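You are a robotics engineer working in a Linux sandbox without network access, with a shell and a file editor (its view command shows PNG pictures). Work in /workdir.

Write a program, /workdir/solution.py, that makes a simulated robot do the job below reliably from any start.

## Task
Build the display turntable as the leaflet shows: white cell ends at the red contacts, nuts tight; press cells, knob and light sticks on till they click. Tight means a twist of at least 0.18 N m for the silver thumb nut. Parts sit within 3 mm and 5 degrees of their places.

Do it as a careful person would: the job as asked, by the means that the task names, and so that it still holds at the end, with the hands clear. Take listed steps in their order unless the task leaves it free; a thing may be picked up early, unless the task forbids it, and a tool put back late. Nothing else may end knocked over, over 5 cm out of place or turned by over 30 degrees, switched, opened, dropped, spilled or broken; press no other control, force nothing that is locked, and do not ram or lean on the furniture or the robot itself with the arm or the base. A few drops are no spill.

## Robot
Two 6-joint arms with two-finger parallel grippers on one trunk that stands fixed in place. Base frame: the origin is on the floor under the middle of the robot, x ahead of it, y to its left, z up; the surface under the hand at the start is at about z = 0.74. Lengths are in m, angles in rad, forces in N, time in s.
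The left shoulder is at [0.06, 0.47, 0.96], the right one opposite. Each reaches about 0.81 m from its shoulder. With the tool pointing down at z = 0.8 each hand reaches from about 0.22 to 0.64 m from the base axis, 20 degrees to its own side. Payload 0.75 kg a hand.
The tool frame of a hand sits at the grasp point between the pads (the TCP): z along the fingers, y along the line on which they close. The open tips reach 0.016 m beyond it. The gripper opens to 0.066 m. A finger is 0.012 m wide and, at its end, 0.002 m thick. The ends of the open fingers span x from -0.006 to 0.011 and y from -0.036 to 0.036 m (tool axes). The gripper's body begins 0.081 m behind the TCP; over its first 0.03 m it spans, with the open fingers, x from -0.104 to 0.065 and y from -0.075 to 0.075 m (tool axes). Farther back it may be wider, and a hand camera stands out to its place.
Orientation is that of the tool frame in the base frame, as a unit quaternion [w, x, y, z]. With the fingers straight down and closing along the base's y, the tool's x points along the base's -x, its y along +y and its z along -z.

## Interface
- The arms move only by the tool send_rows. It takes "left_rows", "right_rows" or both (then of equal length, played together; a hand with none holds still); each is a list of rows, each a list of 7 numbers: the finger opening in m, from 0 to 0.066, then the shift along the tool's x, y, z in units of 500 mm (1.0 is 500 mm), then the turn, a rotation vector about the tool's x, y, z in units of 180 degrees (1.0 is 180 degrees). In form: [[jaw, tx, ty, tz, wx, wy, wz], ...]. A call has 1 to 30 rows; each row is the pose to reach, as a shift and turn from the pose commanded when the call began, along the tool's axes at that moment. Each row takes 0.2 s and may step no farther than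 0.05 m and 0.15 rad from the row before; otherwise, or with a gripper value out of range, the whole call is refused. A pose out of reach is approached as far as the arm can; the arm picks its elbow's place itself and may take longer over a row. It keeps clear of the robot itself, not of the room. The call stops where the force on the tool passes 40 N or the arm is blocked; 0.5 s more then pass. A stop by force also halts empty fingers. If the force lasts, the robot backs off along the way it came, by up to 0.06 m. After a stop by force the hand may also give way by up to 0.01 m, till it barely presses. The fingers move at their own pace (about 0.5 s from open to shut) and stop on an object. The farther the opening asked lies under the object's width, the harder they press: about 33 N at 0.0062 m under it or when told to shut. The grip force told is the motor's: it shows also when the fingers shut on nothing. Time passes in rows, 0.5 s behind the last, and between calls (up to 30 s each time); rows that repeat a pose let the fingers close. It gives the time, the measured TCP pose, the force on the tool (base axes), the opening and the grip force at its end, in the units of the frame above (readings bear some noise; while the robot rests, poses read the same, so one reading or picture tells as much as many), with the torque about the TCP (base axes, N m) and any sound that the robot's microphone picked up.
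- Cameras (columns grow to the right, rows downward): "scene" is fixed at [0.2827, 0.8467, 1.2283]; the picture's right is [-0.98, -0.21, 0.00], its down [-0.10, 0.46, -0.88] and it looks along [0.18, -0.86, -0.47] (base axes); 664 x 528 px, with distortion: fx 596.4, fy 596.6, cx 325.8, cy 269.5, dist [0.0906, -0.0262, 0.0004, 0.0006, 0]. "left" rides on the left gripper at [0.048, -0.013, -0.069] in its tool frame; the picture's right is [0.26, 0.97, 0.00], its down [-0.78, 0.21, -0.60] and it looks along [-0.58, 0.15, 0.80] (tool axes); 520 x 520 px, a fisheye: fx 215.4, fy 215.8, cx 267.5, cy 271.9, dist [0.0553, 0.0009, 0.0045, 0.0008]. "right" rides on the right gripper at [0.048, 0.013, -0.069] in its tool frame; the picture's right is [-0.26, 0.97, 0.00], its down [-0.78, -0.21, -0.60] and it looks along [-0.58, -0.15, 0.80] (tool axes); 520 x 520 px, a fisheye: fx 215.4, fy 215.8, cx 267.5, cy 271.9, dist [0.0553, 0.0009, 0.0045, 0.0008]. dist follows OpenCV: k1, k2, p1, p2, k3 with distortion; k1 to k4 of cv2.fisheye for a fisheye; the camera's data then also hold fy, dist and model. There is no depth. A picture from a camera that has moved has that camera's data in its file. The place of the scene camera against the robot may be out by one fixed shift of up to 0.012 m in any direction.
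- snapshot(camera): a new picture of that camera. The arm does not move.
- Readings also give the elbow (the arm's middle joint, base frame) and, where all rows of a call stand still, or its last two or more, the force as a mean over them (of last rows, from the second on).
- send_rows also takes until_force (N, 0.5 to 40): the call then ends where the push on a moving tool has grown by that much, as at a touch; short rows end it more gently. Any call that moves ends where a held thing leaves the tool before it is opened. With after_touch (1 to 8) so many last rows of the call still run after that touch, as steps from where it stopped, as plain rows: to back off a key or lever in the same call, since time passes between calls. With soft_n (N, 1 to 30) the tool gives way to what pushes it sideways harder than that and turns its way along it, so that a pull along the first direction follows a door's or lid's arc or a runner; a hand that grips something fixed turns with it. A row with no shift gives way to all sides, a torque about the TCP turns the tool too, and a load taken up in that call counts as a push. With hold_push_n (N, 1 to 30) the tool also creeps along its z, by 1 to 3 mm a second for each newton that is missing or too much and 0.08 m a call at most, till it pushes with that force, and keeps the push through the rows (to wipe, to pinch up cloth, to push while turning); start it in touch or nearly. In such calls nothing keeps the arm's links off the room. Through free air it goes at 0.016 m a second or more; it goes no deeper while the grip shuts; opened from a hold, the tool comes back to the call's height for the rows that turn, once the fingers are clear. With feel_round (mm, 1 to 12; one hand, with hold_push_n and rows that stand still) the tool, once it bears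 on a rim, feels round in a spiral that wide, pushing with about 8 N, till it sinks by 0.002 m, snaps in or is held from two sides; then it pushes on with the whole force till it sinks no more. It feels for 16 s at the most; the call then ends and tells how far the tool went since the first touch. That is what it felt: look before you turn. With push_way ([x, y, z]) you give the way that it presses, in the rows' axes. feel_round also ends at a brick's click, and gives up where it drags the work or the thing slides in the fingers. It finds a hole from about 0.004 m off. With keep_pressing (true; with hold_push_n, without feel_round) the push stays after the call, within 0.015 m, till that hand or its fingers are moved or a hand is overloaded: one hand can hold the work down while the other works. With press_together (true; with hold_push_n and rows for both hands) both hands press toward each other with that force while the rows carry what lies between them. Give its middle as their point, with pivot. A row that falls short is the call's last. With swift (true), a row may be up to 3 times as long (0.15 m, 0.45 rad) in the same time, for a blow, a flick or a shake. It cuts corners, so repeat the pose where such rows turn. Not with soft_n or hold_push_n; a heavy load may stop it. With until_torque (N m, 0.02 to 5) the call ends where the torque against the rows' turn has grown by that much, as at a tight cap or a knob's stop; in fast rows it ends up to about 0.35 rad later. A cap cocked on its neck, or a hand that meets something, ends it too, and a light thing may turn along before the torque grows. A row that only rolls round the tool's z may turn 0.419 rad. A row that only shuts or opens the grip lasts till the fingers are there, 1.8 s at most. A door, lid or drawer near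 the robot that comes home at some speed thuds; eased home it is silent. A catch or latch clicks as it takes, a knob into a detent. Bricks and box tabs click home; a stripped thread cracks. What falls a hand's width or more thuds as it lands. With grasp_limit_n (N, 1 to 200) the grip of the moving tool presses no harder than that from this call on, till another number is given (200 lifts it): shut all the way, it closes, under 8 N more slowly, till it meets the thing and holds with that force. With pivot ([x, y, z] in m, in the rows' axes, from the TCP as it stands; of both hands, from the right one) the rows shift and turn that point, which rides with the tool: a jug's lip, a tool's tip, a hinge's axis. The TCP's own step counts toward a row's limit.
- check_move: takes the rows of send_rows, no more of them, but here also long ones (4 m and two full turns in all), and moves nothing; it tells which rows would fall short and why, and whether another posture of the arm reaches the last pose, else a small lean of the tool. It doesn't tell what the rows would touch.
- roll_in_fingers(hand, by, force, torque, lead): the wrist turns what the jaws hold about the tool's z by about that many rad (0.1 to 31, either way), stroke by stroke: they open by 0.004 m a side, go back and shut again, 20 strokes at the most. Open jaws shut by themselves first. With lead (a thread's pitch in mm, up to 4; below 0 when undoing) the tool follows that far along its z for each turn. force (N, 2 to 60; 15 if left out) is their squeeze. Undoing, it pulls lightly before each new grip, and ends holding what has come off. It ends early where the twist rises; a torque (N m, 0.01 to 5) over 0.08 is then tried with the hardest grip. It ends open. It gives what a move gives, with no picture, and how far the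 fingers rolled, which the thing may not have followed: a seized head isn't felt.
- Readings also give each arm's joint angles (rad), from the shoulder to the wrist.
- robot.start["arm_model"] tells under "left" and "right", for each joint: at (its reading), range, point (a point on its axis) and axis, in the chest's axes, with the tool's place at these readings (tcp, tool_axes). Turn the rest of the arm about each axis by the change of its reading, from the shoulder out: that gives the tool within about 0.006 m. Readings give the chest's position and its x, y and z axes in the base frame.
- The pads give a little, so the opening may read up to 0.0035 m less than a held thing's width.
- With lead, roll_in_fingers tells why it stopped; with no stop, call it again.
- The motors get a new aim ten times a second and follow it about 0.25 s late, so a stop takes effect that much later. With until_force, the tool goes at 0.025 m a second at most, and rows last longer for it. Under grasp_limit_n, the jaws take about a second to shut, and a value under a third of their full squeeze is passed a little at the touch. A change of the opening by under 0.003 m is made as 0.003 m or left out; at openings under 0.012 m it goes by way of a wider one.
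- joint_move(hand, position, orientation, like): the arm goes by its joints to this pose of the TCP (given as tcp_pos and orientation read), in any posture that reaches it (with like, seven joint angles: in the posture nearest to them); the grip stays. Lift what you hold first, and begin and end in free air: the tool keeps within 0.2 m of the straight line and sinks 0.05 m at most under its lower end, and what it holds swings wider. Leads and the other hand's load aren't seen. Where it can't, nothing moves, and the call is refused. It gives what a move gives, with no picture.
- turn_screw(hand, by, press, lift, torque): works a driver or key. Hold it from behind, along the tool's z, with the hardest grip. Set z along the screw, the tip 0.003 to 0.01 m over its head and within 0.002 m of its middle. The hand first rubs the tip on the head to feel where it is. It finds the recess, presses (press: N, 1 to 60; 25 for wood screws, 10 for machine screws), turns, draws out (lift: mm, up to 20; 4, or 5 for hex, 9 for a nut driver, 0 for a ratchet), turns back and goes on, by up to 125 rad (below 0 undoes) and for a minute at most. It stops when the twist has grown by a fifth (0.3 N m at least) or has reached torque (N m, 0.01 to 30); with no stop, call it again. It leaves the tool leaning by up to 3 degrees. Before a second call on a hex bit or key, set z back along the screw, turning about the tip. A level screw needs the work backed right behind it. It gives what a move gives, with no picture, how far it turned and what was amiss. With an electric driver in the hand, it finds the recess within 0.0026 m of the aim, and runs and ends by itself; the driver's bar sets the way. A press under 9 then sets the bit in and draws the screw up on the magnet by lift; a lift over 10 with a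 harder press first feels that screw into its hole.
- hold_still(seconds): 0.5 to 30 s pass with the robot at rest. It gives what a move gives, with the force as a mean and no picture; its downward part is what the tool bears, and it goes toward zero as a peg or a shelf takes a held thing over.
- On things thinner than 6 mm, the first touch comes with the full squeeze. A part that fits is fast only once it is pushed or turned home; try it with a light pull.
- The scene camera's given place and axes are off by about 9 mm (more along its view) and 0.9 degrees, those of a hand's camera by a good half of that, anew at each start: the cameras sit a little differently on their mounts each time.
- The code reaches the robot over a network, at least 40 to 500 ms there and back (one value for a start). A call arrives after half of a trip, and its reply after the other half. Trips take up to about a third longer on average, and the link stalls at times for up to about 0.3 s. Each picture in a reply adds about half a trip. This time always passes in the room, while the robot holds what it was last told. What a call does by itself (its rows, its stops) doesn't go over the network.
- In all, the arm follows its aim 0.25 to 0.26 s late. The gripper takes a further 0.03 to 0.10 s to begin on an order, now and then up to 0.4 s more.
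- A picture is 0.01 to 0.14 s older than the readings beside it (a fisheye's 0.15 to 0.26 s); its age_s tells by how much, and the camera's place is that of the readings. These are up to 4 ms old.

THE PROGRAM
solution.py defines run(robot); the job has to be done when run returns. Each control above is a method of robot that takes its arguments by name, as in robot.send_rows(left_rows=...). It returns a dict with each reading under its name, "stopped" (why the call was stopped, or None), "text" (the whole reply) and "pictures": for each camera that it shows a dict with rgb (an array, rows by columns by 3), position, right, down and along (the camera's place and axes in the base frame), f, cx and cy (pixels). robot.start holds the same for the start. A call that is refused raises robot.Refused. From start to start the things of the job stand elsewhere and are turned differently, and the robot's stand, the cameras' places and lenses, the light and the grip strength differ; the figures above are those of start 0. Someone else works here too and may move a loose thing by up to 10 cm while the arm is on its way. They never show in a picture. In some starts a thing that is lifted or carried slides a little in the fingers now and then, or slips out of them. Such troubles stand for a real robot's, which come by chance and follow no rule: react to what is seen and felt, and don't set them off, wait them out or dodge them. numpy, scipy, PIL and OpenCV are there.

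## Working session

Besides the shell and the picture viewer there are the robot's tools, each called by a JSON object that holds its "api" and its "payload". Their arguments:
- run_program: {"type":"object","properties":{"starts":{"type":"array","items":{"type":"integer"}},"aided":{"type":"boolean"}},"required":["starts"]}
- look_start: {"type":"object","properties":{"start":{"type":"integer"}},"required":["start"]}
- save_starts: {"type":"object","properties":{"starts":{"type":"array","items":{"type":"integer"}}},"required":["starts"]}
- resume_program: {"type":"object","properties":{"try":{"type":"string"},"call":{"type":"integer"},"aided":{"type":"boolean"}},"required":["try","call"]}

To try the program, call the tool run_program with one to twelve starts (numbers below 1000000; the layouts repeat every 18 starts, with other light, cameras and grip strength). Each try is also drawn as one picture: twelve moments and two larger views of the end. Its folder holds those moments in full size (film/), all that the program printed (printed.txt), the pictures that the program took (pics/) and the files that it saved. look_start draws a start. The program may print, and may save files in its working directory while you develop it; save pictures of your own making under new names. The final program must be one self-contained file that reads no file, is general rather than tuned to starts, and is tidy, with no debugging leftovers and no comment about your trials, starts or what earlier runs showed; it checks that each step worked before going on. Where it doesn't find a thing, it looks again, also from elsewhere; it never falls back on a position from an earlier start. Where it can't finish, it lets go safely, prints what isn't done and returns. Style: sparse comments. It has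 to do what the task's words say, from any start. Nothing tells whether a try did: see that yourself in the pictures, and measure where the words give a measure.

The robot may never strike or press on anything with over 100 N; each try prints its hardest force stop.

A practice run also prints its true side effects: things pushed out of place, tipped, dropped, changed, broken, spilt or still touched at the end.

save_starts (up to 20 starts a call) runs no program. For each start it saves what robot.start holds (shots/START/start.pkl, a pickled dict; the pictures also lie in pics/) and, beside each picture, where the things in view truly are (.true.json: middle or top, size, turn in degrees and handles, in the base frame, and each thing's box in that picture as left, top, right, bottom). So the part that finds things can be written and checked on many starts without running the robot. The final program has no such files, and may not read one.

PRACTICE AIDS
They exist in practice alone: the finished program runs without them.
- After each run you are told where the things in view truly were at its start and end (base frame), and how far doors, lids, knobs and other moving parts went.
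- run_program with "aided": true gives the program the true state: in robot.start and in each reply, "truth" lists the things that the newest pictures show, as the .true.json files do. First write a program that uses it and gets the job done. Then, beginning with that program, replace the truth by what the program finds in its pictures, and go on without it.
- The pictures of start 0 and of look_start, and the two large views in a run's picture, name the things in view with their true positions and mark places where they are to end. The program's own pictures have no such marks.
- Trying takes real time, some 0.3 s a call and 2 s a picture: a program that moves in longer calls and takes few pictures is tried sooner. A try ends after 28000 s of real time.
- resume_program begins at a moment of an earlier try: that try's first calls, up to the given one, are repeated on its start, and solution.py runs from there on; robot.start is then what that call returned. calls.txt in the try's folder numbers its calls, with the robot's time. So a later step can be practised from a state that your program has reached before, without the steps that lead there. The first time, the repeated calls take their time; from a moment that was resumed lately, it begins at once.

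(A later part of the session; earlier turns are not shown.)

View /workdir/dev/scenes0.png

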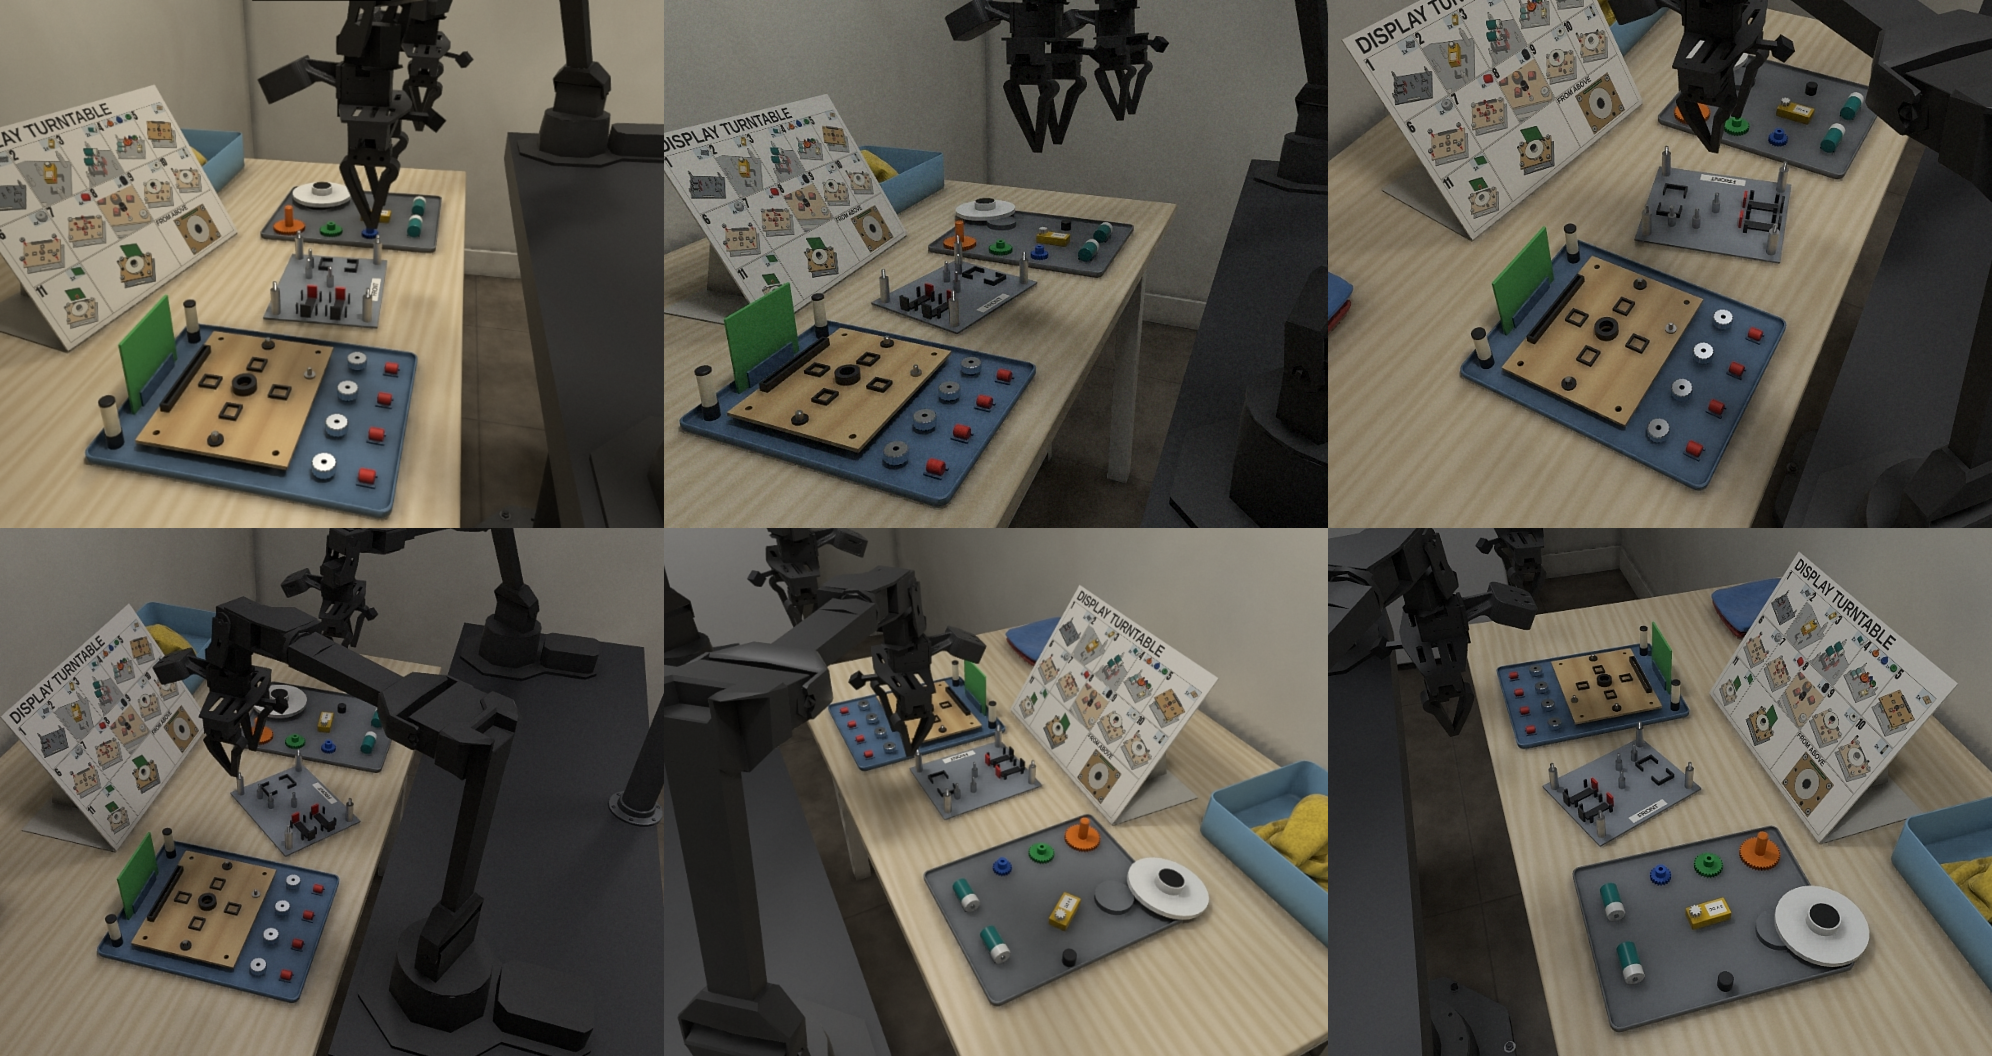

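View /workdir/dev/scenes1.png

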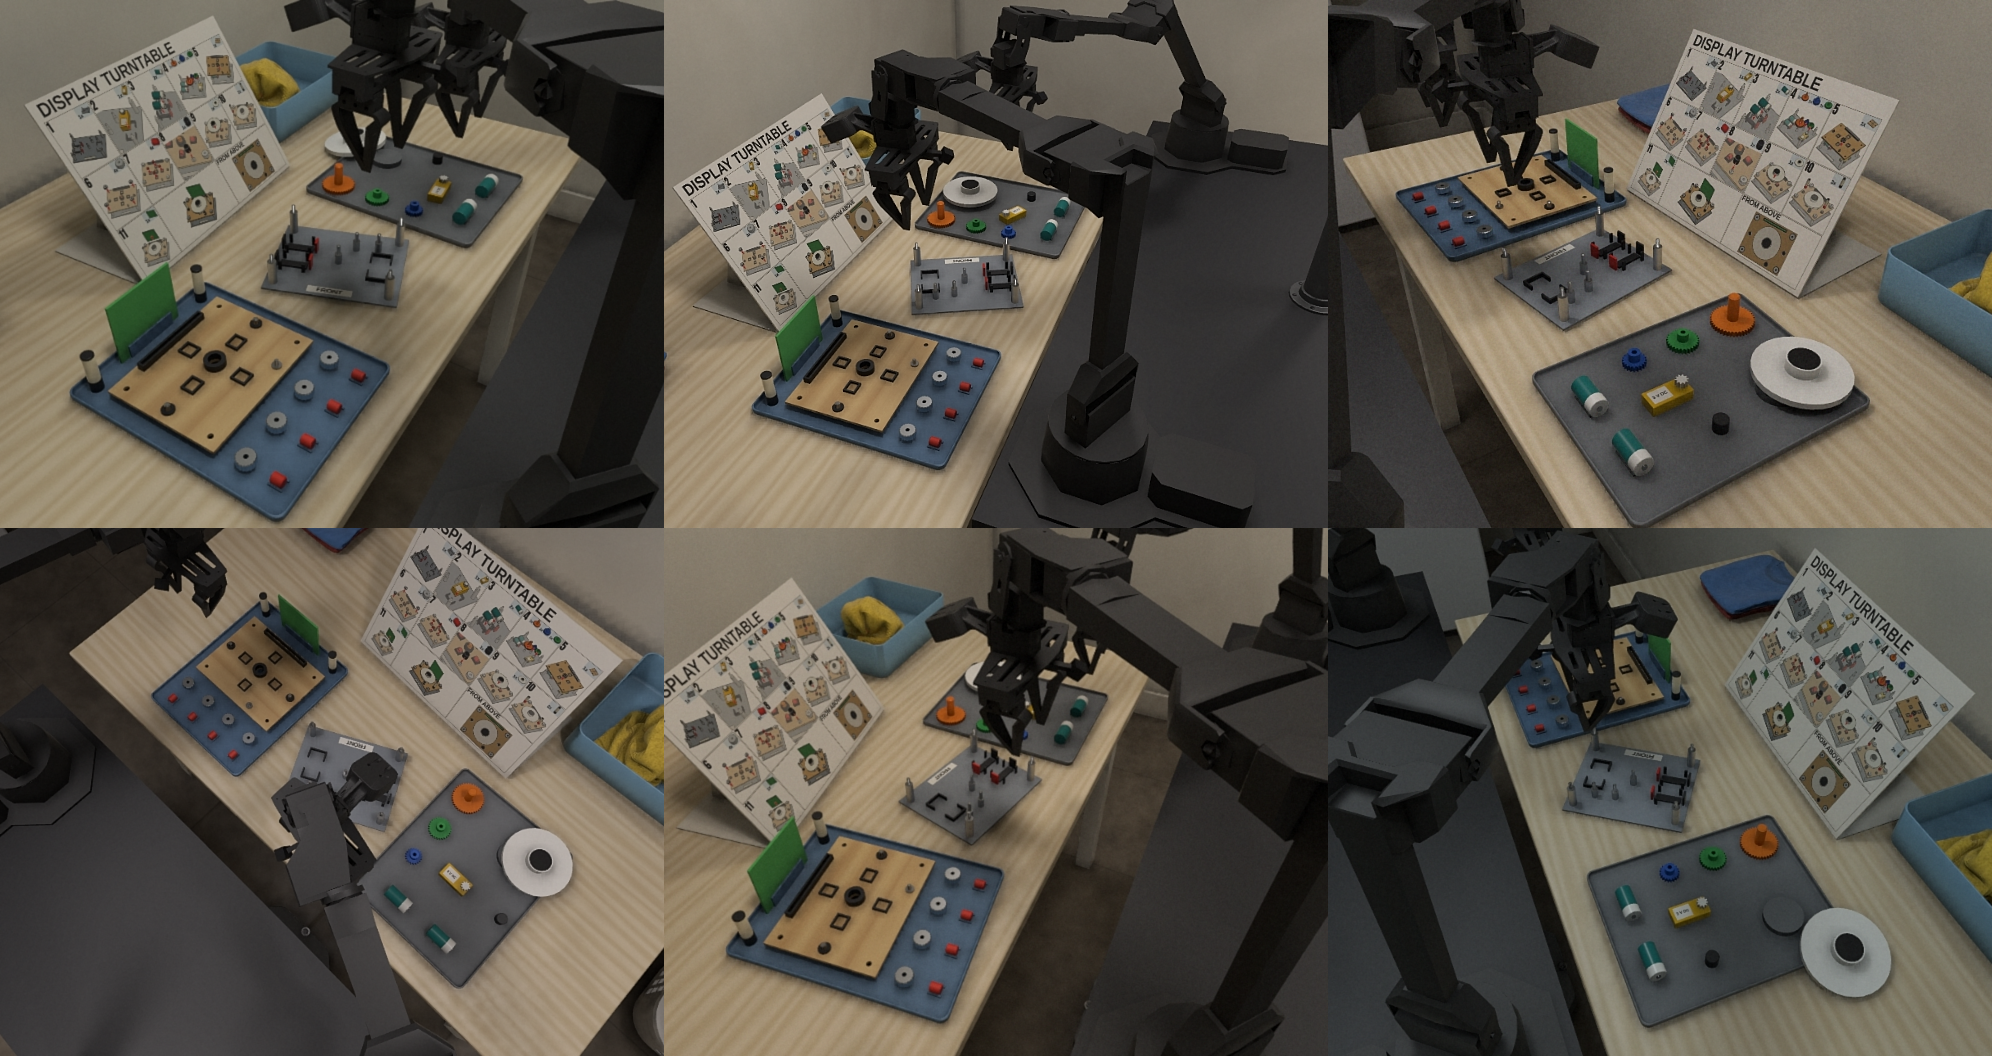

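View /workdir/dev/scenes2.png

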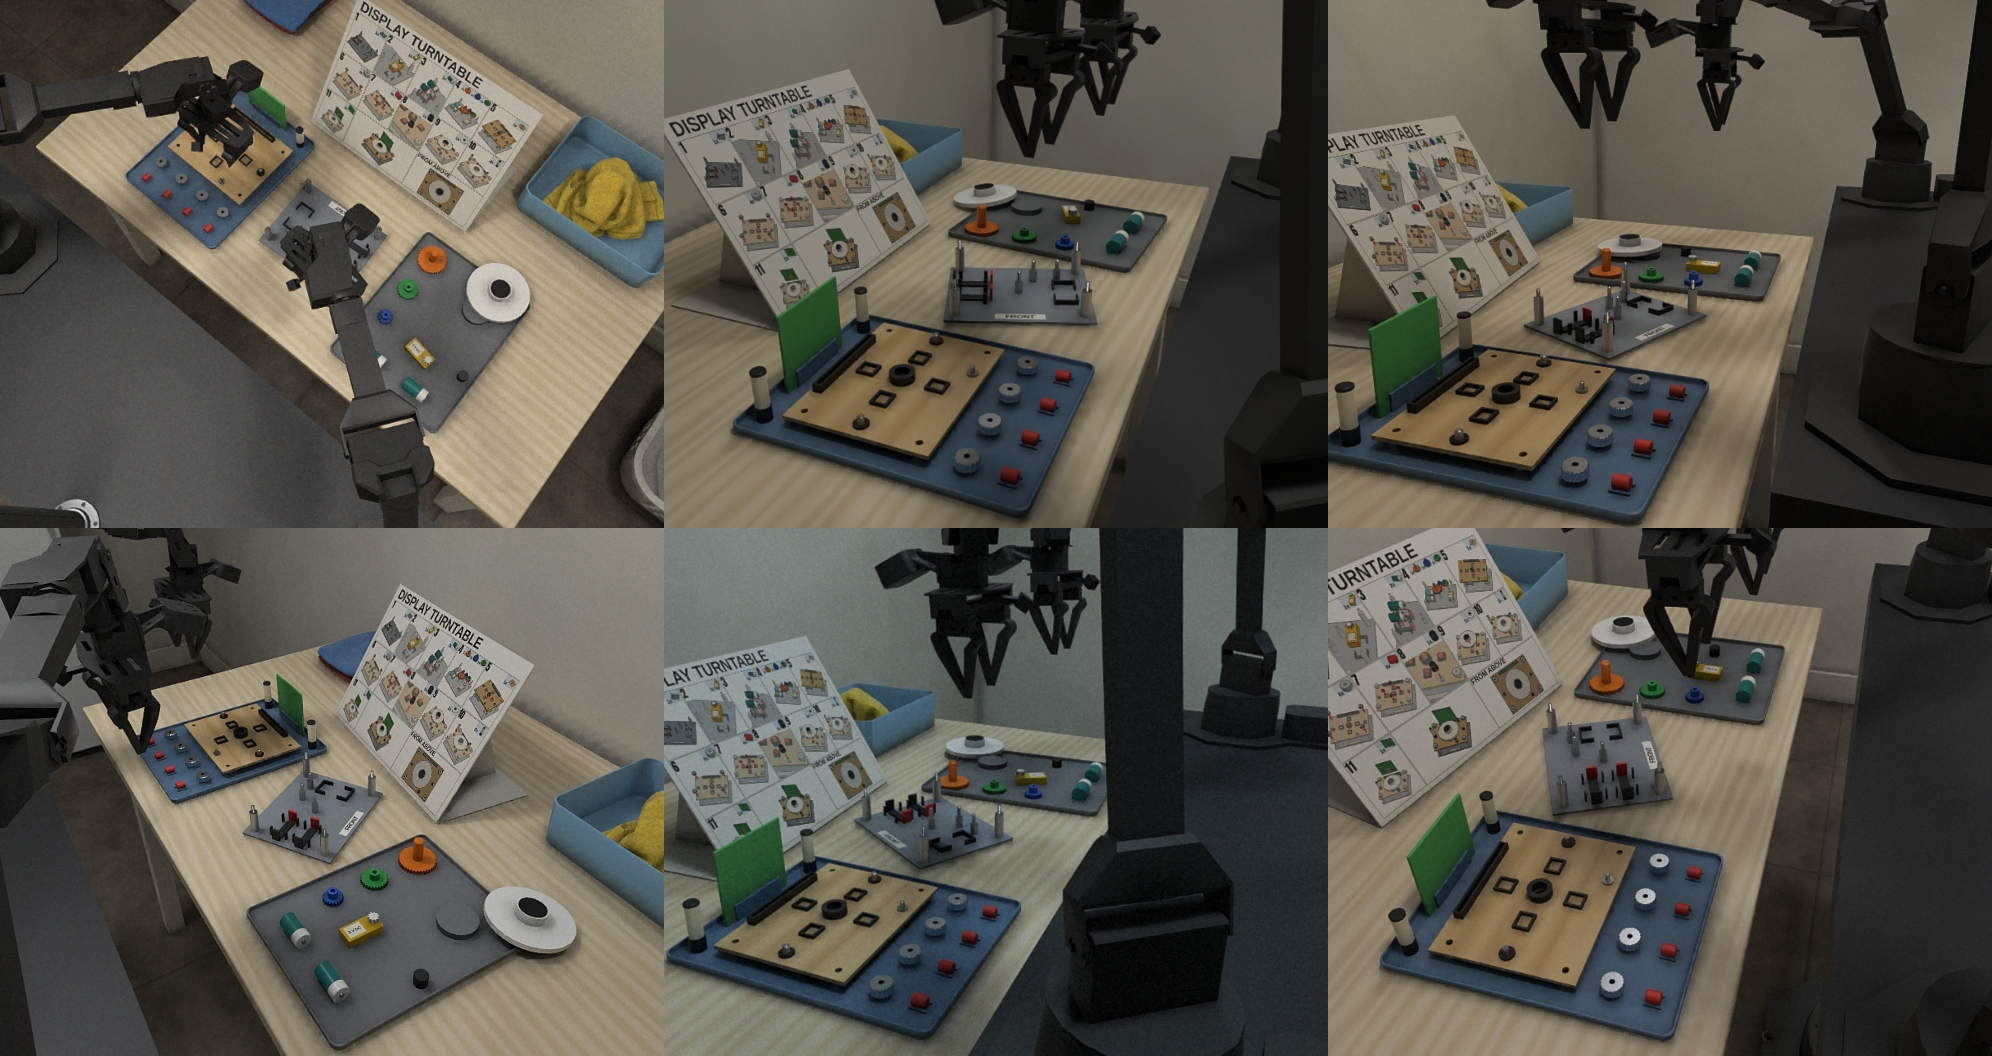

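```bash
cd /workdir; python3 - <<'E'
import json,pickle
for s in range(18):
    seen={}
    for c in ['scene','right','left']:
        d=json.load(open(f'shots/{s}/pics/000_{c}.true.json'))
        for t in d['things']:
            seen.setdefault(t['name'],t)
    st=pickle.load(open(f'shots/{s}/start.pkl','rb'))
    print(s,*[f"{n.split()[-1]}:{seen[n]['centre'][:2]} {seen[n]['yaw']:.0f}/{seen[n]['tilt']}" if n in seen else n+' ??' for n in ['turntable base','plywood deck','green gear','gear motor','round platter']], 'z',seen['turntable base']['foot_top_z'][0], sorted(set(seen)-{'turntable base','plywood deck','green gear','gear motor','round platter','blue gear','orange gear','red wheel','round cell','silver thumb nut','green backdrop'}))
for s in range(18):
    st=pickle.load(open(f'shots/{s}/start.pkl','rb'))
    p=st['pictures']
    print(s,st['left_tcp_pos'],st['right_tcp_pos'],st['chest position'],p['scene']['position'],p['scene']['f'],p['left']['f'],p['right']['f'],p['left']['rgb'].shape,p['scene']['rgb'].shape)
E
```

```text
0 base:[0.47, 0.033] -87/0 deck:[0.516, 0.316] -92/0 gear:[0.51, -0.172] -90/0 motor:[0.435, -0.25] 0/0 platter:[0.562, -0.329] 91/0 z 0.74 []
1 base:[0.556, 0.069] -103/0 deck:[0.555, 0.365] -90/0 gear:[0.56, -0.122] -90/0 motor:[0.485, -0.2] 0/0 platter:[0.669, -0.299] 172/3 z 0.74 []
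2 base:[0.426, 0.034] 14/0 deck:[0.457, 0.315] -92/0 gear:[0.474, -0.172] -92/0 motor:[0.397, -0.247] -2/0 platter:[0.591, -0.35] 13/4 z 0.74 []
3 base:[0.398, 0.08] -39/0 deck:[0.452, 0.368] -89/0 gear:[0.461, -0.117] -89/0 motor:[0.417, -0.203] 98/0 platter:[0.54, -0.242] -101/0 z 0.74 []
4 base:[0.508, 0.022] -178/0 deck:[0.505, 0.265] -90/0 gear:[0.521, -0.219] -90/0 motor:[0.49, -0.343] -145/0 platter:[0.662, -0.373] -155/10 z 0.74 []
5 base:[0.509, 0.034] 20/0 deck:[0.555, 0.315] -90/0 gear:[0.585, -0.17] -92/0 motor:[0.551, -0.254] -179/0 platter:[0.69, -0.32] -117/4 z 0.74 []
6 base:[0.489, 0.081] -160/0 deck:[0.505, 0.365] -90/0 gear:[0.525, -0.115] -91/0 motor:[0.437, -0.19] -83/0 platter:[0.662, -0.268] 34/10 z 0.74 []
7 base:[0.409, 0.067] 27/0 deck:[0.464, 0.362] -90/0 gear:[0.46, -0.122] -90/0 motor:[0.399, -0.189] 62/0 platter:[0.521, -0.24] -80/0 z 0.74 []
8 base:[0.474, -0.008] -168/0 deck:[0.502, 0.267] -87/0 gear:[0.51, -0.222] -90/0 motor:[0.435, -0.3] 0/0 platter:[0.597, -0.356] 126/3 z 0.74 []
9 base:[0.463, 0.081] 116/0 deck:[0.505, 0.365] -90/0 gear:[0.51, -0.122] -90/0 motor:[0.454, -0.206] -92/0 platter:[0.58, -0.29] 31/3 z 0.74 []
10 base:[0.504, 0.066] 78/0 deck:[0.546, 0.369] -83/0 gear:[0.563, -0.119] -89/0 motor:[0.489, -0.198] 1/0 platter:[0.623, -0.277] -7/0 z 0.74 []
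11 base:[0.406, -0.069] 144/0 deck:[0.455, 0.215] -90/0 gear:[0.466, -0.269] -91/0 motor:[0.39, -0.346] -1/0 platter:[0.567, -0.488] -9/11 z 0.74 []
12 base:[0.49, 0.033] 93/0 deck:[0.518, 0.315] -91/0 gear:[0.51, -0.172] -90/0 motor:[0.417, -0.27] -101/0 platter:[0.617, -0.316] 79/4 z 0.74 []
13 base:[0.414, -0.065] -159/0 deck:[0.455, 0.215] -90/0 gear:[0.475, -0.262] -94/0 motor:[0.429, -0.389] 115/0 platter:[0.614, -0.419] -57/9 z 0.74 []
14 base:[0.452, 0.127] -114/0 deck:[0.477, 0.414] -91/0 gear:[0.46, -0.072] -90/0 motor:[0.385, -0.15] 0/0 platter:[0.547, -0.215] -13/3 z 0.74 []
15 base:[0.567, 0.026] 31/0 deck:[0.555, 0.315] -90/0 gear:[0.56, -0.172] -90/0 motor:[0.485, -0.25] 0/0 platter:[0.701, -0.355] -168/10 z 0.74 []
16 base:[0.478, -0.027] 150/0 deck:[0.455, 0.265] -90/0 gear:[0.45, -0.222] -88/0 motor:[0.402, -0.288] 29/0 platter:[0.576, -0.416] -41/0 z 0.74 []
17 base:[0.526, 0.035] -63/0 deck:[0.505, 0.315] -90/0 gear:[0.51, -0.172] -90/0 motor:[0.435, -0.25] 0/0 platter:[0.62, -0.351] 177/3 z 0.74 []
0 [0.3709, 0.2801, 0.997] [0.347, -0.0573, 1.0066] [-0.0001, -0.0001, 0.96] [0.2827 0.8467 1.2283] 596.4 215.4 215.4 (520, 520, 3) (528, 664, 3)
1 [0.3573, 0.2168, 1.0401] [0.3454, -0.0695, 1.0216] [0.0001, 0.0002, 0.96] [0.1336 0.9061 1.1903] 660.0 215.4 215.4 (520, 520, 3) (528, 664, 3)
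2 [0.3693, 0.1946, 1.0301] [0.2786, -0.0749, 1.0449] [-0.0001, 0.0, 0.9599] [0.1576 0.7553 1.4599] 706.5 215.4 215.4 (520, 520, 3) (528, 664, 3)
3 [0.3839, 0.3335, 1.0662] [0.3439, -0.0745, 1.0134] [0.0001, 0.0, 0.96] [0.0665 1.0582 1.6751] 706.5 215.4 215.4 (520, 520, 3) (528, 664, 3)
4 [0.2644, 0.1191, 1.0638] [0.3251, -0.1369, 1.0035] [-0.0001, 0.0001, 0.9602] [ 0.1389 -0.7821  1.4683] 575.8 215.4 215.4 (520, 520, 3) (528, 664, 3)
5 [0.4178, 0.2553, 1.0003] [0.2795, -0.0711, 1.036] [0.0001, -0.0001, 0.96] [ 0.3106 -0.7283  1.5086] 651.6 215.4 215.4 (520, 520, 3) (528, 664, 3)
6 [0.344, 0.2383, 1.0709] [0.3499, -0.0289, 0.9876] [-0.0001, 0.0001, 0.9599] [0.0665 0.8024 1.409 ] 644.6 215.4 215.4 (520, 520, 3) (528, 664, 3)
7 [0.3818, 0.3116, 1.0643] [0.3492, -0.0394, 1.0247] [0.0, -0.0001, 0.9599] [-0.0135  1.0724  1.5949] 706.5 215.4 215.4 (520, 520, 3) (528, 664, 3)
8 [0.3314, 0.1228, 0.9976] [0.3369, -0.1034, 1.0079] [0.0001, 0.0, 0.96] [ 0.1039 -0.8124  1.3673] 706.5 215.4 215.4 (520, 520, 3) (528, 664, 3)
9 [0.4392, 0.4028, 1.0277] [0.284, -0.0453, 1.0406] [-0.0, 0.0001, 0.9599] [ 0.1731 -0.173   1.8145] 571.6 215.4 215.4 (520, 520, 3) (528, 664, 3)
10 [0.3402, 0.2436, 1.058] [0.3456, -0.063, 0.9979] [0.0001, 0.0001, 0.96] [0.1555 0.7455 1.4632] 576.9 215.4 215.4 (520, 520, 3) (528, 664, 3)
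11 [0.336, 0.1093, 1.0461] [0.3105, -0.1701, 1.0473] [-0.0002, -0.0, 0.9599] [ 0.1634 -0.771   1.6042] 633.6 215.4 215.4 (520, 520, 3) (528, 664, 3)
12 [0.4198, 0.2196, 0.9919] [0.3435, -0.0776, 0.9772] [0.0001, 0.0001, 0.9601] [ 0.0484 -0.3158  2.128 ] 706.5 215.4 215.4 (520, 520, 3) (528, 664, 3)
13 [0.3299, 0.1281, 1.035] [0.3265, -0.1333, 1.0265] [0.0001, 0.0001, 0.96] [0.1136 0.7831 1.2221] 693.6 215.4 215.4 (520, 520, 3) (528, 664, 3)
14 [0.4021, 0.3383, 1.0602] [0.3489, -0.0439, 1.0263] [0.0, -0.0001, 0.96] [0.1516 0.9964 1.1113] 677.5 215.4 215.4 (520, 520, 3) (528, 664, 3)
15 [0.4769, 0.3245, 0.9727] [0.281, -0.0662, 1.0532] [-0.0002, 0.0001, 0.96] [ 0.1513 -0.7559  1.4503] 633.8 215.4 215.4 (520, 520, 3) (528, 664, 3)
16 [0.3258, 0.1373, 1.0322] [0.3204, -0.1498, 1.0322] [0.0, 0.0001, 0.96] [0.0337 0.8204 1.1907] 664.2 215.4 215.4 (520, 520, 3) (528, 664, 3)
17 [0.344, 0.2384, 1.0735] [0.3396, -0.0946, 1.001] [0.0001, 0.0001, 0.9599] [0.2249 0.794  1.3844] 663.6 215.4 215.4 (520, 520, 3) (528, 664, 3)
```

```bash
cd /workdir; cat > dev/lib0.py <<'E'
import numpy as np, pickle
from scipy.spatial.transform import Rotation as Rot
def quat_R(q): return Rot.from_quat([q[1],q[2],q[3],q[0]]).as_matrix()
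def R_quat(R):
    q=Rot.from_matrix(R).as_quat(); return [q[3],q[0],q[1],q[2]]
DOWN=np.diag([-1.,1.,-1.])
def Rz(a): return Rot.from_rotvec([0,0,a]).as_matrix()
def Ry(a): return Rot.from_rotvec([0,a,0]).as_matrix()
def Rx(a): return Rot.from_rotvec([a,0,0]).as_matrix()
class Arm:
    def __init__(s,robot,side):
        s.r=robot; s.side=side; s.take(robot.start); s.cp=s.p.copy(); s.cR=s.R.copy(); s.jaw=0.066
    def take(s,o):
        s.o=o; k=s.side
        s.p=np.array(o[k+'_tcp_pos']); s.R=quat_R(o[k+'_orientation']); s.F=np.array(o[k+'_wrist_force']); s.q=np.array(o[k+'_joint angles']); s.w=o[k+'_grip_width']
    def go(s,p,R=None,jaw=None,step=0.03,turn=0.12,hold=0,**kw):
        R=s.cR if R is None else R; p=np.array(p,float)
        if jaw is not None: s.jaw=jaw
        while True:
            d=s.cR.T@(p-s.cp); w=Rot.from_matrix(s.cR.T@R).as_rotvec()
            n=max(1,int(np.ceil(max(np.linalg.norm(d)/step,np.linalg.norm(w)/turn))))
            m=min(n,30-hold)
            rows=[[s.jaw,*(d*(i+1)/n/0.5),*(w*(i+1)/n/np.pi)] for i in range(m)]
            if m==n: rows+= [rows[-1]]*hold
            o=s.r.send_rows(**{s.side+'_rows':[[float(x) for x in r] for r in rows]},**kw); s.take(o)
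            s.cp=s.cp+s.cR@d*m/n; s.cR=s.cR@Rot.from_rotvec(w*m/n).as_matrix()
            if m==n or o['stopped']: return o
E
cat dev/lib0.py > solution.py; cat >> solution.py <<'E'
def run(robot):
    print(robot.start.get('truth'))
    L=Arm(robot,'left'); R=Arm(robot,'right')
    log=[]
    o=L.go([0.35,0.42,1.05]); print(o['text'], o.keys(), o['pictures'].keys())
    for p,pitch in [([0.50,0.02,1.0],0.2),([0.58,0.02,1.0],0.3),([0.62,-0.05,0.98],0.3),([0.62,0.05,0.98],0.3),([0.62,0.14,0.98],0.3)]:
        o=R.go(p,Ry(-pitch)@DOWN); print(p,o['text'])
        o=robot.snapshot(camera='right'); log.append(o)
    print(o['text'])
    log.append(robot.snapshot(camera='scene'))
    pickle.dump(log,open('log.pkl','wb'))
E
```

```text
(no output)
```

{"api": "run_program", "payload": {"starts": [0], "aided": true}}

```text
start 0: the program ran to its end; ended at 11 s after 12 calls; force stops 0; side effects: none; picture: runs/003_start0/film.png
truly, at the start (base frame, m): turntable base middle [0.47, 0.033, 0.77], turned -87.0 degrees; gear motor middle [0.435, -0.25, 0.757], turned 0.0 degrees; green gear middle [0.51, -0.172, 0.754], turned -90.0 degrees; blue gear middle [0.435, -0.172, 0.754], turned -90.0 degrees; orange gear middle [0.593, -0.172, 0.768], turned -90.0 degrees; plywood deck middle [0.516, 0.316, 0.763], turned -92.0 degrees; red wheel middle [0.354, 0.411, 0.751], turned -92.0 degrees; red wheel middle [0.352, 0.351, 0.751], turned -92.0 degrees; red wheel middle [0.35, 0.291, 0.751], turned -92.0 degrees; red wheel middle [0.348, 0.231, 0.751], turned -92.0 degrees; round platter middle [0.562, -0.329, 0.767], turned 91.0 degrees; green backdrop middle [0.634, 0.313, 0.794], turned -92.0 degrees; round cell middle [0.354, -0.205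, 0.757], turned -90.0 degrees; round cell middle [0.354, -0.305, 0.757], turned -90.0 degrees; silver thumb nut middle [0.398, 0.41, 0.752], turned -92.0 degrees; silver thumb nut middle [0.397, 0.35, 0.752], turned -92.0 degrees
truly, at the end (base frame, m): turntable base middle [0.47, 0.033, 0.77], turned -87.0 degrees; gear motor middle [0.435, -0.25, 0.757], turned 0.0 degrees; green gear middle [0.51, -0.172, 0.754], turned -90.0 degrees; blue gear middle [0.435, -0.172, 0.754], turned -90.0 degrees; orange gear middle [0.593, -0.172, 0.768], turned -90.0 degrees; plywood deck middle [0.516, 0.316, 0.763], turned -92.0 degrees; red wheel middle [0.354, 0.411, 0.751], turned -92.0 degrees; red wheel middle [0.352, 0.351, 0.751], turned -92.0 degrees; red wheel middle [0.35, 0.291, 0.751], turned -92.0 degrees; red wheel middle [0.348, 0.231, 0.751], turned -92.0 degrees; round platter middle [0.562, -0.329, 0.767], turned 91.0 degrees; green backdrop middle [0.634, 0.313, 0.794], turned -92.0 degrees; round cell middle [0.354, -0.205, 0.757], turned -90.0 degrees; round cell middle [0.354, -0.305, 0.757], turned -90.0 degrees; silver thumb nut middle [0.398, 0.41, 0.752], turned -92.0 degrees; silver thumb nut middle [0.397, 0.35, 0.752], turned -92.0 degrees
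orce: 0.1
left_joint angles: [0.175, -0.194, 0.0, 1.824, 0.003, 1.529, 0.173]
left_elbow: [0.0611, 0.4701, 1.266]
right_tcp_pos: [0.4444, -0.0942, 0.9681]
right_orientation: [0.035, 0.0, 0.999, -0.007]
right_wrist_force: [8.0, 8.7, 2.0]
right_wrist_torque: [0.01, 0.01, -0.07]
right_grip_width: 0.0659
right_grasp_force: 0.1
right_joint angles: [0.796, 0.653, 0.0, 0.901, -0.058, 1.55, 0.796]
right_elbow: [0.2212, -0.3059, 1.162]
right joints allow a turn about the tool's z of: [2.269, -3.84]
chest position: [-0.0001, -0.0001, 0.96]
chest axes: [[1.0, 0.0, 0.0], [0.0, 1.0, 0.0], [0.0, 0.0, 1.0]]
[0.62, 0.05, 0.98] t: 8.3
left_tcp_pos: [0.3516, 0.4179, 1.0483]
left_orientation: [-0.009, 0.001, 1.0, 0.0]
left_wrist_force: [2.9, -1.5, 0.1]
left_wrist_torque: [-0.02, -0.05, 0.09]
left_grip_width: 0.0659
left_grasp_force: 0.1
left_joint angles: [0.175, -0.194, 0.0, 1.826, 0.003, 1.529, 0.173]
left_elbow: [0.0601, 0.4699, 1.2661]
right_tcp_pos: [0.4441, -0.0435, 0.974]
right_orientation: [0.035, -0.005, 0.999, -0.007]
right_wrist_force: [-0.7, -2.1, -0.3]
right_wrist_torque: [-0.06, 0.02, 0.06]
right_grip_width: 0.0659
right_grasp_force: 0.1
right_joint angles: [0.859, 1.0, 0.0, 0.227, -0.065, 1.88, 0.827]
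right_elbow: [0.2459, -0.255, 1.0719]
right hand out of reach, approached as far as the arm can: row 3 (row 3: the arm is stretched; short by 0.023 m and 0.0 rad)
right joints allow a turn about the tool's z of: [2.094, -3.84]
chest position: [-0.0001, -0.0001, 0.96]
chest axes: [[1.0, 0.0, 0.0], [0.0, 1.0, 0.0], [0.0, 0.0, 1.0]]
[0.62, 0.14, 0.98] t: 9.7
left_tcp_pos: [0.3515, 0.418, 1.0483]
left_orientation: [-0.009, 0.0, 1.0, 0.0]
left_wrist_force: [3.9, -1.4, 0.3]
left_wrist_torque: [-0.03, -0.07, 0.05]
left_grip_width: 0.0659
left_grasp_force: 0.0
left_joint angles: [0.175, -0.195, 0.0, 1.826, 0.003, 1.529, 0.173]
left_elbow: [0.0601, 0.4699, 1.2661]
right_tcp_pos: [0.4455, -0.0417, 0.9653]
right_orientation: [0.033, -0.004, 0.999, -0.009]
right_wrist_force: [0.8, 1.7, -2.9]
right_wrist_torque: [-0.06, 0.07, 0.07]
right_grip_width: 0.0659
right_grasp_force: 0.1
right_joint angles: [0.859, 1.026, 0.0, 0.204, -0.065, 1.881, 0.829]
right_elbow: [0.248, -0.252, 1.064]
right hand out of reach, approached as far as the arm can: row 1 (row 1: the arm is stretched; short by 0.02 m and 0.0 rad)
right joints allow a turn about the tool's z of: [2.094, -3.84]
chest position: [-0.0001, -0.0001, 0.96]
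chest axes: [[1.0, 0.0, 0.0], [0.0, 1.0, 0.0], [0.0, 0.0, 1.0]]
taken
```

```bash
cd /workdir; ls -R runs/003_start0; cat runs/003_start0/calls.txt; cat runs/003_start0/printed.txt | cut -c1-250 | head -70
```

```text
runs/003_start0:
calls.txt
film
film.png
log.pkl
pics
printed.txt
solution.py

runs/003_start0/film:
00_0s.png
01_0s.png
02_7s.png
03_7s.png
04_7s.png
05_7s.png
06_10s.png
07_10s.png
08_10s.png
09_10s.png
10_11s.png
11_11s.png

runs/003_start0/pics:
000_left.json
000_left.png
000_right.json
000_right.png
000_scene.json
000_scene.png
003_right.json
003_right.png
005_right.json
005_right.png
008_right.json
008_right.png
010_right.json
010_right.png
012_right.json
012_right.png
013_scene.json
013_scene.png
1 1.9 s send_rows
2 3.3 s send_rows
3 3.6 s snapshot
4 4.7 s send_rows
5 4.9 s snapshot
6 6.5 s send_rows
7 6.8 s snapshot
8 8.3 s send_rows
9 8.6 s snapshot
10 9.7 s send_rows
11 10.0 s snapshot
12 10.4 s snapshot
[{'name': 'turntable base', 'centre': [0.47, 0.033, 0.77], 'size': [0.21, 0.17, 0.06], 'yaw': -87.0, 'tilt': 0, 'foot_top_z': [0.74, 0.799]}, {'name': 'gear motor', 'centre': [0.435, -0.25, 0.757], 'size': [0.058, 0.028, 0.026], 'yaw': 0.0, 'tilt': 0
t: 1.9
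left_tcp_pos: [0.3527, 0.4174, 1.0481]
left_orientation: [-0.008, 0.0, 1.0, 0.0]
left_wrist_force: [4.0, -1.8, 0.8]
left_wrist_torque: [-0.04, -0.08, 0.04]
left_grip_width: 0.0659
left_grasp_force: 0.0
left_joint angles: [0.175, -0.194, 0.0, 1.824, 0.003, 1.527, 0.175]
left_elbow: [0.0611, 0.4701, 1.266]
right_tcp_pos: [0.3464, -0.0582, 1.0068]
right_orientation: [-0.009, -0.004, 1.0, -0.011]
right_wrist_force: [-0.2, -0.8, -0.6]
right_wrist_torque: [-0.05, 0.01, 0.01]
right_grip_width: 0.0659
right_grasp_force: 0.2
right_joint angles: [0.962, 0.552, 0.0, 0.946, 0.003, 1.672, 0.955]
right_elbow: [0.179, -0.2988, 1.1839]
left joints allow a turn about the tool's z of: [3.142, -2.793]
chest position: [-0.0001, -0.0001, 0.96]
chest axes: [[1.0, 0.0, 0.0], [0.0, 1.0, 0.0], [0.0, 0.0, 1.0]] dict_keys(['stopped', 'text', 't', 'left_tcp_pos', 'left_orientation', 'left_wrist_force', 'left_wrist_torque', 'left_grip_width', 'left_grasp_force', 'left_joint angles', 'left_elbow', 
[0.5, 0.02, 1.0] t: 3.3
left_tcp_pos: [0.3519, 0.4176, 1.0482]
left_orientation: [-0.009, 0.001, 1.0, 0.0]
left_wrist_force: [3.6, -0.3, -0.2]
left_wrist_torque: [-0.02, -0.1, 0.07]
left_grip_width: 0.0659
left_grasp_force: 0.2
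left_joint angles: [0.175, -0.194, 0.0, 1.824, 0.003, 1.529, 0.173]
left_elbow: [0.0611, 0.4701, 1.266]
right_tcp_pos: [0.4048, -0.0268, 1.0074]
right_orientation: [0.037, -0.003, 0.999, 0.0]
right_wrist_force: [-4.4, -5.5, -0.6]
right_wrist_torque: [0.05, 0.02, -0.04]
right_grip_width: 0.0659
right_grasp_force: 0.1
right_joint angles: [0.93, 0.909, 0.0, 0.288, -0.061, 1.899, 0.902]
right_elbow: [0.2231, -0.2511, 1.0972]
right hand out of reach, approached as far as the arm can: row 3 (row 3: the arm is stretched; short by 0.018 m and 0.017 rad)
right joints allow a turn about the tool's z of: [2.094, -3.84]
chest position: [-0.0001, -0.0001, 0.96]
chest axes: [[1.0, 0.0, 0.0], [0.0, 1.0, 0.0], [0.0, 0.0, 1.0]]
[0.58, 0.02, 1.0] t: 4.7
left_tcp_pos: [0.3518, 0.4177, 1.0482]
left_orientation: [-0.009, 0.001, 1.0, 0.0]
left_wrist_force: [3.5, -0.7, 1.0]
left_wrist_torque: [-0.03, -0.08, 0.03]
left_grip_width: 0.0659
left_grasp_force: 0.1
left_joint angles: [0.175, -0.194, 0.0, 1.824, 0.003, 1.529, 0.173]
left_elbow: [0.0611, 0.4701, 1.266]
right_tcp_pos: [0.4075, -0.027, 0.9944]
right_orientation: [0.03, -0.003, 1.0, -0.009]
right_wrist_force: [0.0, 1.6, -1.1]
right_wrist_torque: [-0.06, 0.08, -0.08]
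right_grip_width: 0.0659
right_grasp_force: 0.1
right_joint angles: [0.927, 0.967, 0.0, 0.218, -0.063, 1.936, 0.895]
right_elbow: [0.229, -0.246, 1.0809]
right hand out of reach, approached as far as the arm can: row 1 (row 1: the arm is stretched; short by 0.026 m and 0.035 rad)
right joints allow a turn about the tool's z of: [2.094, -3.84]
chest position: [-0.0001, -0.0001, 0.96]
chest axes: [[1.0, 0.0, 0.0], [0.0, 1.0, 0.0], [0.0, 0.0, 1.0]]
[0.62, -0.05, 0.98] t: 6.5
left_tcp_pos: [0.3517, 0.4178, 1.0482]
left_orientation: [-0.009, 0.001, 1.0, 0.0]
left_wrist_force: [3.8, -1.3, 1.0]
left_wrist_torque: [0.0, -0.03, 0.09]
left_grip_width: 0.0659
left_grasp_force: 0.1
```

View /workdir/runs/003_start0/film.png

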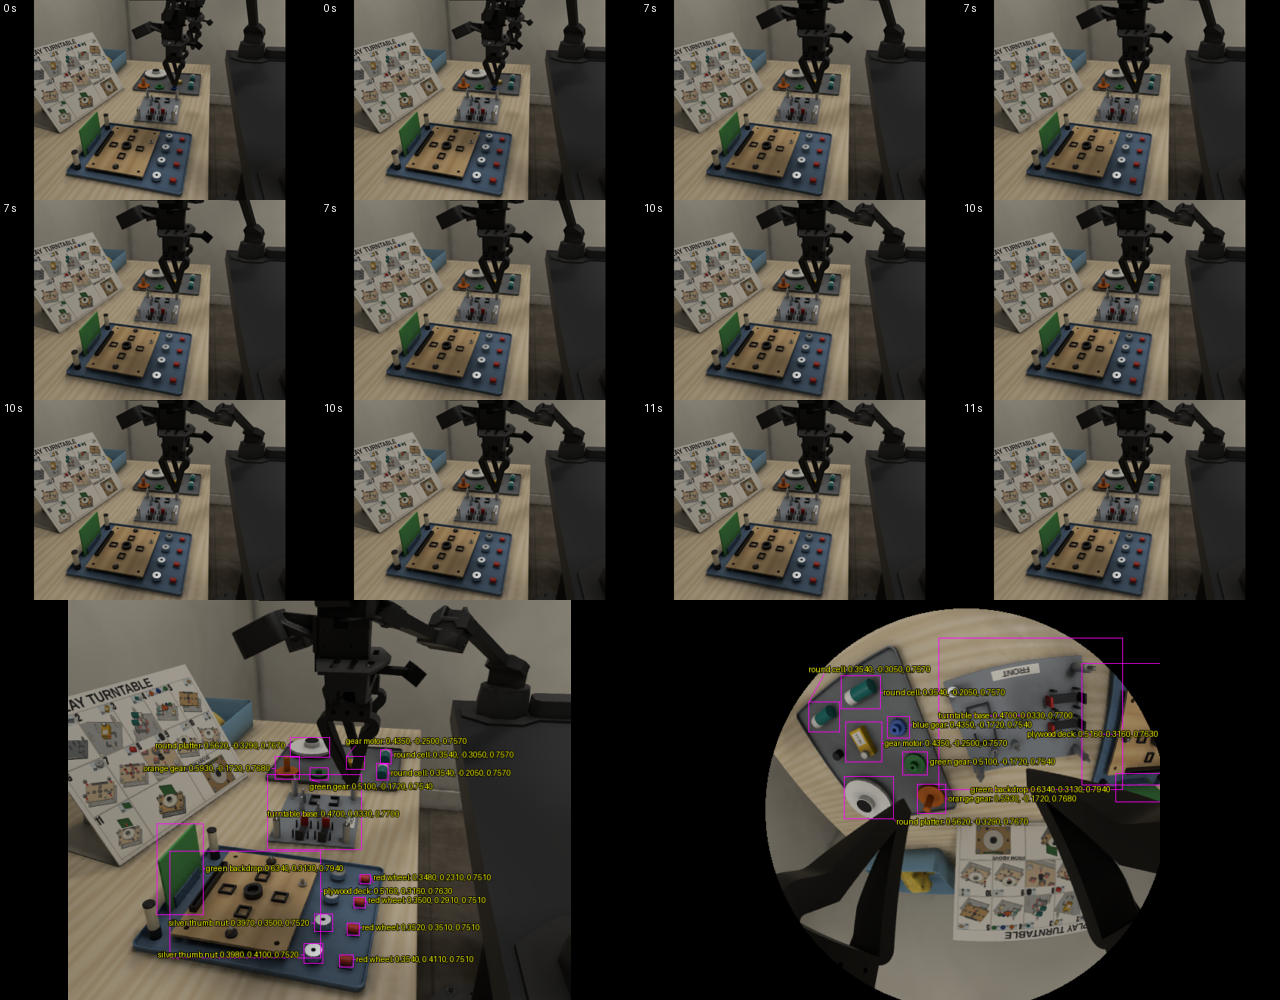

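```bash
cd /workdir; cat > dev/kin.py <<'E'
import numpy as np, pickle
from scipy.spatial.transform import Rotation as Rot
def rv(v): return Rot.from_rotvec(v).as_matrix()
def fk_model(m,q):
    T=np.eye(4)
    for i in range(7):
        a=np.array(m['axis'][i]); 
        if not a.any(): continue
        a=a/np.linalg.norm(a); R=rv(a*(q[i]-m['at'][i])); p=np.array(m['point'][i])
        A=np.eye(4);A[:3,:3]=R;A[:3,3]=p-R@p; T=T@A
    return T
if __name__=='__main__':
    np.set_printoptions(precision=4,suppress=True)
    for s in [0,5]:
      st=pickle.load(open(f'/workdir/shots/{s}/start.pkl','rb'))
      for side in ['left','right']:
        m=st['arm_model'][side]
        q=np.zeros(7)
        T=fk_model(m,q)
        print(side,'tcp',T[:3,:3]@m['tcp']+T[:3,3]); print(T[:3,:3]@np.array(m['tool_axes']).T)
        for i in range(7):
            qq=np.array(m['at']); qq[:i]=0
            T=fk_model(m,qq); print(i,T[:3,:3]@m['point'][i]+T[:3,3],T[:3,:3]@m['axis'][i])
E
python3 dev/kin.py | head -26
cat > dev/cam.py <<'E'
import numpy as np, cv2
def rays(c,uv):
    uv=np.asarray(uv,float).reshape(-1,1,2); K=np.array([[c['f'],0,c['cx']],[0,c['fy'],c['cy']],[0,0,1]])
    if c['model']=='fisheye': n=cv2.fisheye.undistortPoints(uv,K,np.array(c['dist'],float))
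    else: n=cv2.undistortPoints(uv,K,np.array(c['dist'],float))
    n=n.reshape(-1,2); d=np.c_[n,np.ones(len(n))]@np.array([c['right'],c['down'],c['along']])
    return d/np.linalg.norm(d,axis=1)[:,None]
def onz(c,uv,z):
    d=rays(c,uv); p=np.array(c['position']); return p+d*((z-p[2])/d[:,2])[:,None]
def proj(c,P):
    P=np.asarray(P,float); X=(P-c['position'])@np.array([c['right'],c['down'],c['along']]).T
    k=c['dist']
    if c['model']=='fisheye':
        r=np.hypot(X[...,0],X[...,1])+1e-12; t=np.arctan2(r,X[...,2]); t2=t*t
        s=t*(1+t2*(k[0]+t2*(k[1]+t2*(k[2]+t2*k[3]))))/r; x=X[...,0]*s;y=X[...,1]*s
    else:
        a=X[...,0]/X[...,2];b=X[...,1]/X[...,2];r2=a*a+b*b;s=1+r2*(k[0]+r2*(k[1]+r2*k[4]))
        x=a*s+2*k[2]*a*b+k[3]*(r2+2*a*a);y=b*s+k[2]*(r2+2*b*b)+2*k[3]*a*b
    return np.stack([x*c['f']+c['cx'],y*c['fy']+c['cy']],-1)
E
python3 - <<'E'
import sys; sys.path.insert(0,'/workdir/dev')
from cam import *; import pickle
st=pickle.load(open('/workdir/shots/8/start.pkl','rb')); c=st['pictures']['scene']
print(onz(c,[[1627-1328,192],[1800-1328,295]],0.74))
d=rays(c,[[1694-1328,29],[1898-1328,101]]); 
B=onz(c,[[1627-1328,192],[1800-1328,295]],0.74)
for i in range(2): print(c['position']+d[i]*(B[i,1]-c['position'][1])/d[i,1])
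E
```

```text
left tcp [0.1195 0.47   0.7997]
[[ 1.      0.0009 -0.0009]
 [-0.0009  1.      0.    ]
 [ 0.0009 -0.0001  1.    ]]
0 [ 0.06   0.47  -0.048] [ 0.  0. -1.]
1 [0.06 0.47 0.  ] [0. 1. 0.]
2 [0.06 0.47 0.  ] [0. 0. 0.]
3 [0.1196 0.47   0.3   ] [0. 1. 0.]
4 [0.1196 0.47   0.5   ] [ 0.0001  0.     -1.    ]
5 [0.1196 0.47   0.6   ] [0.0001 1.     0.    ]
6 [0.1196 0.47   0.7047] [ 0.0001 -0.     -1.    ]
right tcp [ 0.1195 -0.47    0.7998]
[[ 1.     -0.0009 -0.001 ]
 [ 0.0008  1.     -0.    ]
 [ 0.0009  0.0001  1.    ]]
0 [ 0.06   -0.47   -0.0481] [0. 0. 1.]
1 [ 0.06 -0.47  0.  ] [0. 1. 0.]
2 [ 0.06 -0.47  0.  ] [0. 0. 0.]
3 [ 0.1195 -0.4699  0.3   ] [ 0.  1. -0.]
4 [ 0.1195 -0.4699  0.5   ] [-0.0001 -0.      1.    ]
5 [ 0.1195 -0.47    0.6   ] [-0.0001  1.     -0.    ]
6 [ 0.1196 -0.47    0.7048] [-0.0002 -0.      1.    ]
left tcp [0.1194 0.4699 0.7997]
[[ 1.      0.0009 -0.0007]
 [-0.0009  1.      0.    ]
 [ 0.0008 -0.      1.    ]]
[[ 0.66824892  0.1768019   0.74      ]
 [ 0.72523263 -0.22605623  0.74      ]]
[0.80563482 0.1768019  1.0085925 ]
[ 0.84971462 -0.22605623  1.00816967]
```

```bash
cd /workdir; cat >> dev/lib0.py <<'E'
LIM=np.array([[-3.054,3.054],[-1.815,1.2217],[0,0],[0.0349,3.1067],[-3.054,3.054],[-1.8326,2.199],[-3.054,3.054]])
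L1=np.hypot(0.0595,0.3); A1=np.arctan2(0.0595,0.3)
def ik(side,p,R):
    sg=1 if side=='left' else -1
    w=np.array(p)-0.2*R[:,2]-[0.06,0.47*sg,0.96]
    az=np.arctan2(w[1],w[0]); r=np.hypot(w[0],w[1]); D=np.hypot(r,w[2])
    c=(D*D-L1*L1-0.09)/(2*L1*0.3)
    if abs(c)>1: return None
    e=np.arccos(c); up=np.arctan2(r,w[2])-np.arctan2(0.3*np.sin(e),L1+0.3*np.cos(e))
    q1=up-A1; q3=e+A1
    M=(Rz(az)@Ry(q1+q3)).T@R
    q5=np.arccos(np.clip(M[2,2],-1,1)); a=np.arctan2(M[1,2],M[0,2]); b=np.arctan2(M[2,1],-M[2,0])
    return np.array([-sg*az,q1,0,q3,-sg*a,q5,-sg*b])
E
python3 - <<'E'
import sys; sys.path.insert(0,'/workdir/dev')
from cam import *; from lib0 import *; import pickle
np.set_printoptions(precision=3,suppress=True)
for s in [14,11]:
    st=pickle.load(open(f'/workdir/shots/{s}/start.pkl','rb')); c=st['pictures']['scene']
    for side in ['left','right']:
        print(ik(side,st[side+'_tcp_pos'],quat_R(st[side+'_orientation'])),st[side+'_joint angles'])
    if s==14: print(onz(c,[[1548-1328,272]],0.74)); d=rays(c,[[1456-1328,115]])[0]; print(c['position']+d*(1.008-c['position'][2])/d[2])
    else: print(onz(c,[[1727-1328,690-528],[1838-1328,837-528]],0.74))
E
```

```text
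[ 0.368  0.038  0.     1.524 -0.     1.601  0.366] [0.367, 0.038, 0.0, 1.525, 0.0, 1.599, 0.365]
[0.975 0.634 0.    0.736 0.    1.796 0.969] [0.974, 0.632, 0.0, 0.74, 0.002, 1.792, 0.967]
[[ 0.654 -0.044  0.74 ]]
[ 0.79  -0.016  1.008]
[0.917 0.356 0.    1.129 0.001 1.682 0.915] [0.918, 0.356, 0.0, 1.131, 0.0, 1.679, 0.915]
[0.875 0.118 0.    1.465 0.    1.577 0.871] [0.874, 0.119, 0.0, 1.466, 0.002, 1.578, 0.869]
[[ 0.688  0.121  0.74 ]
 [ 0.692 -0.29   0.74 ]]
```

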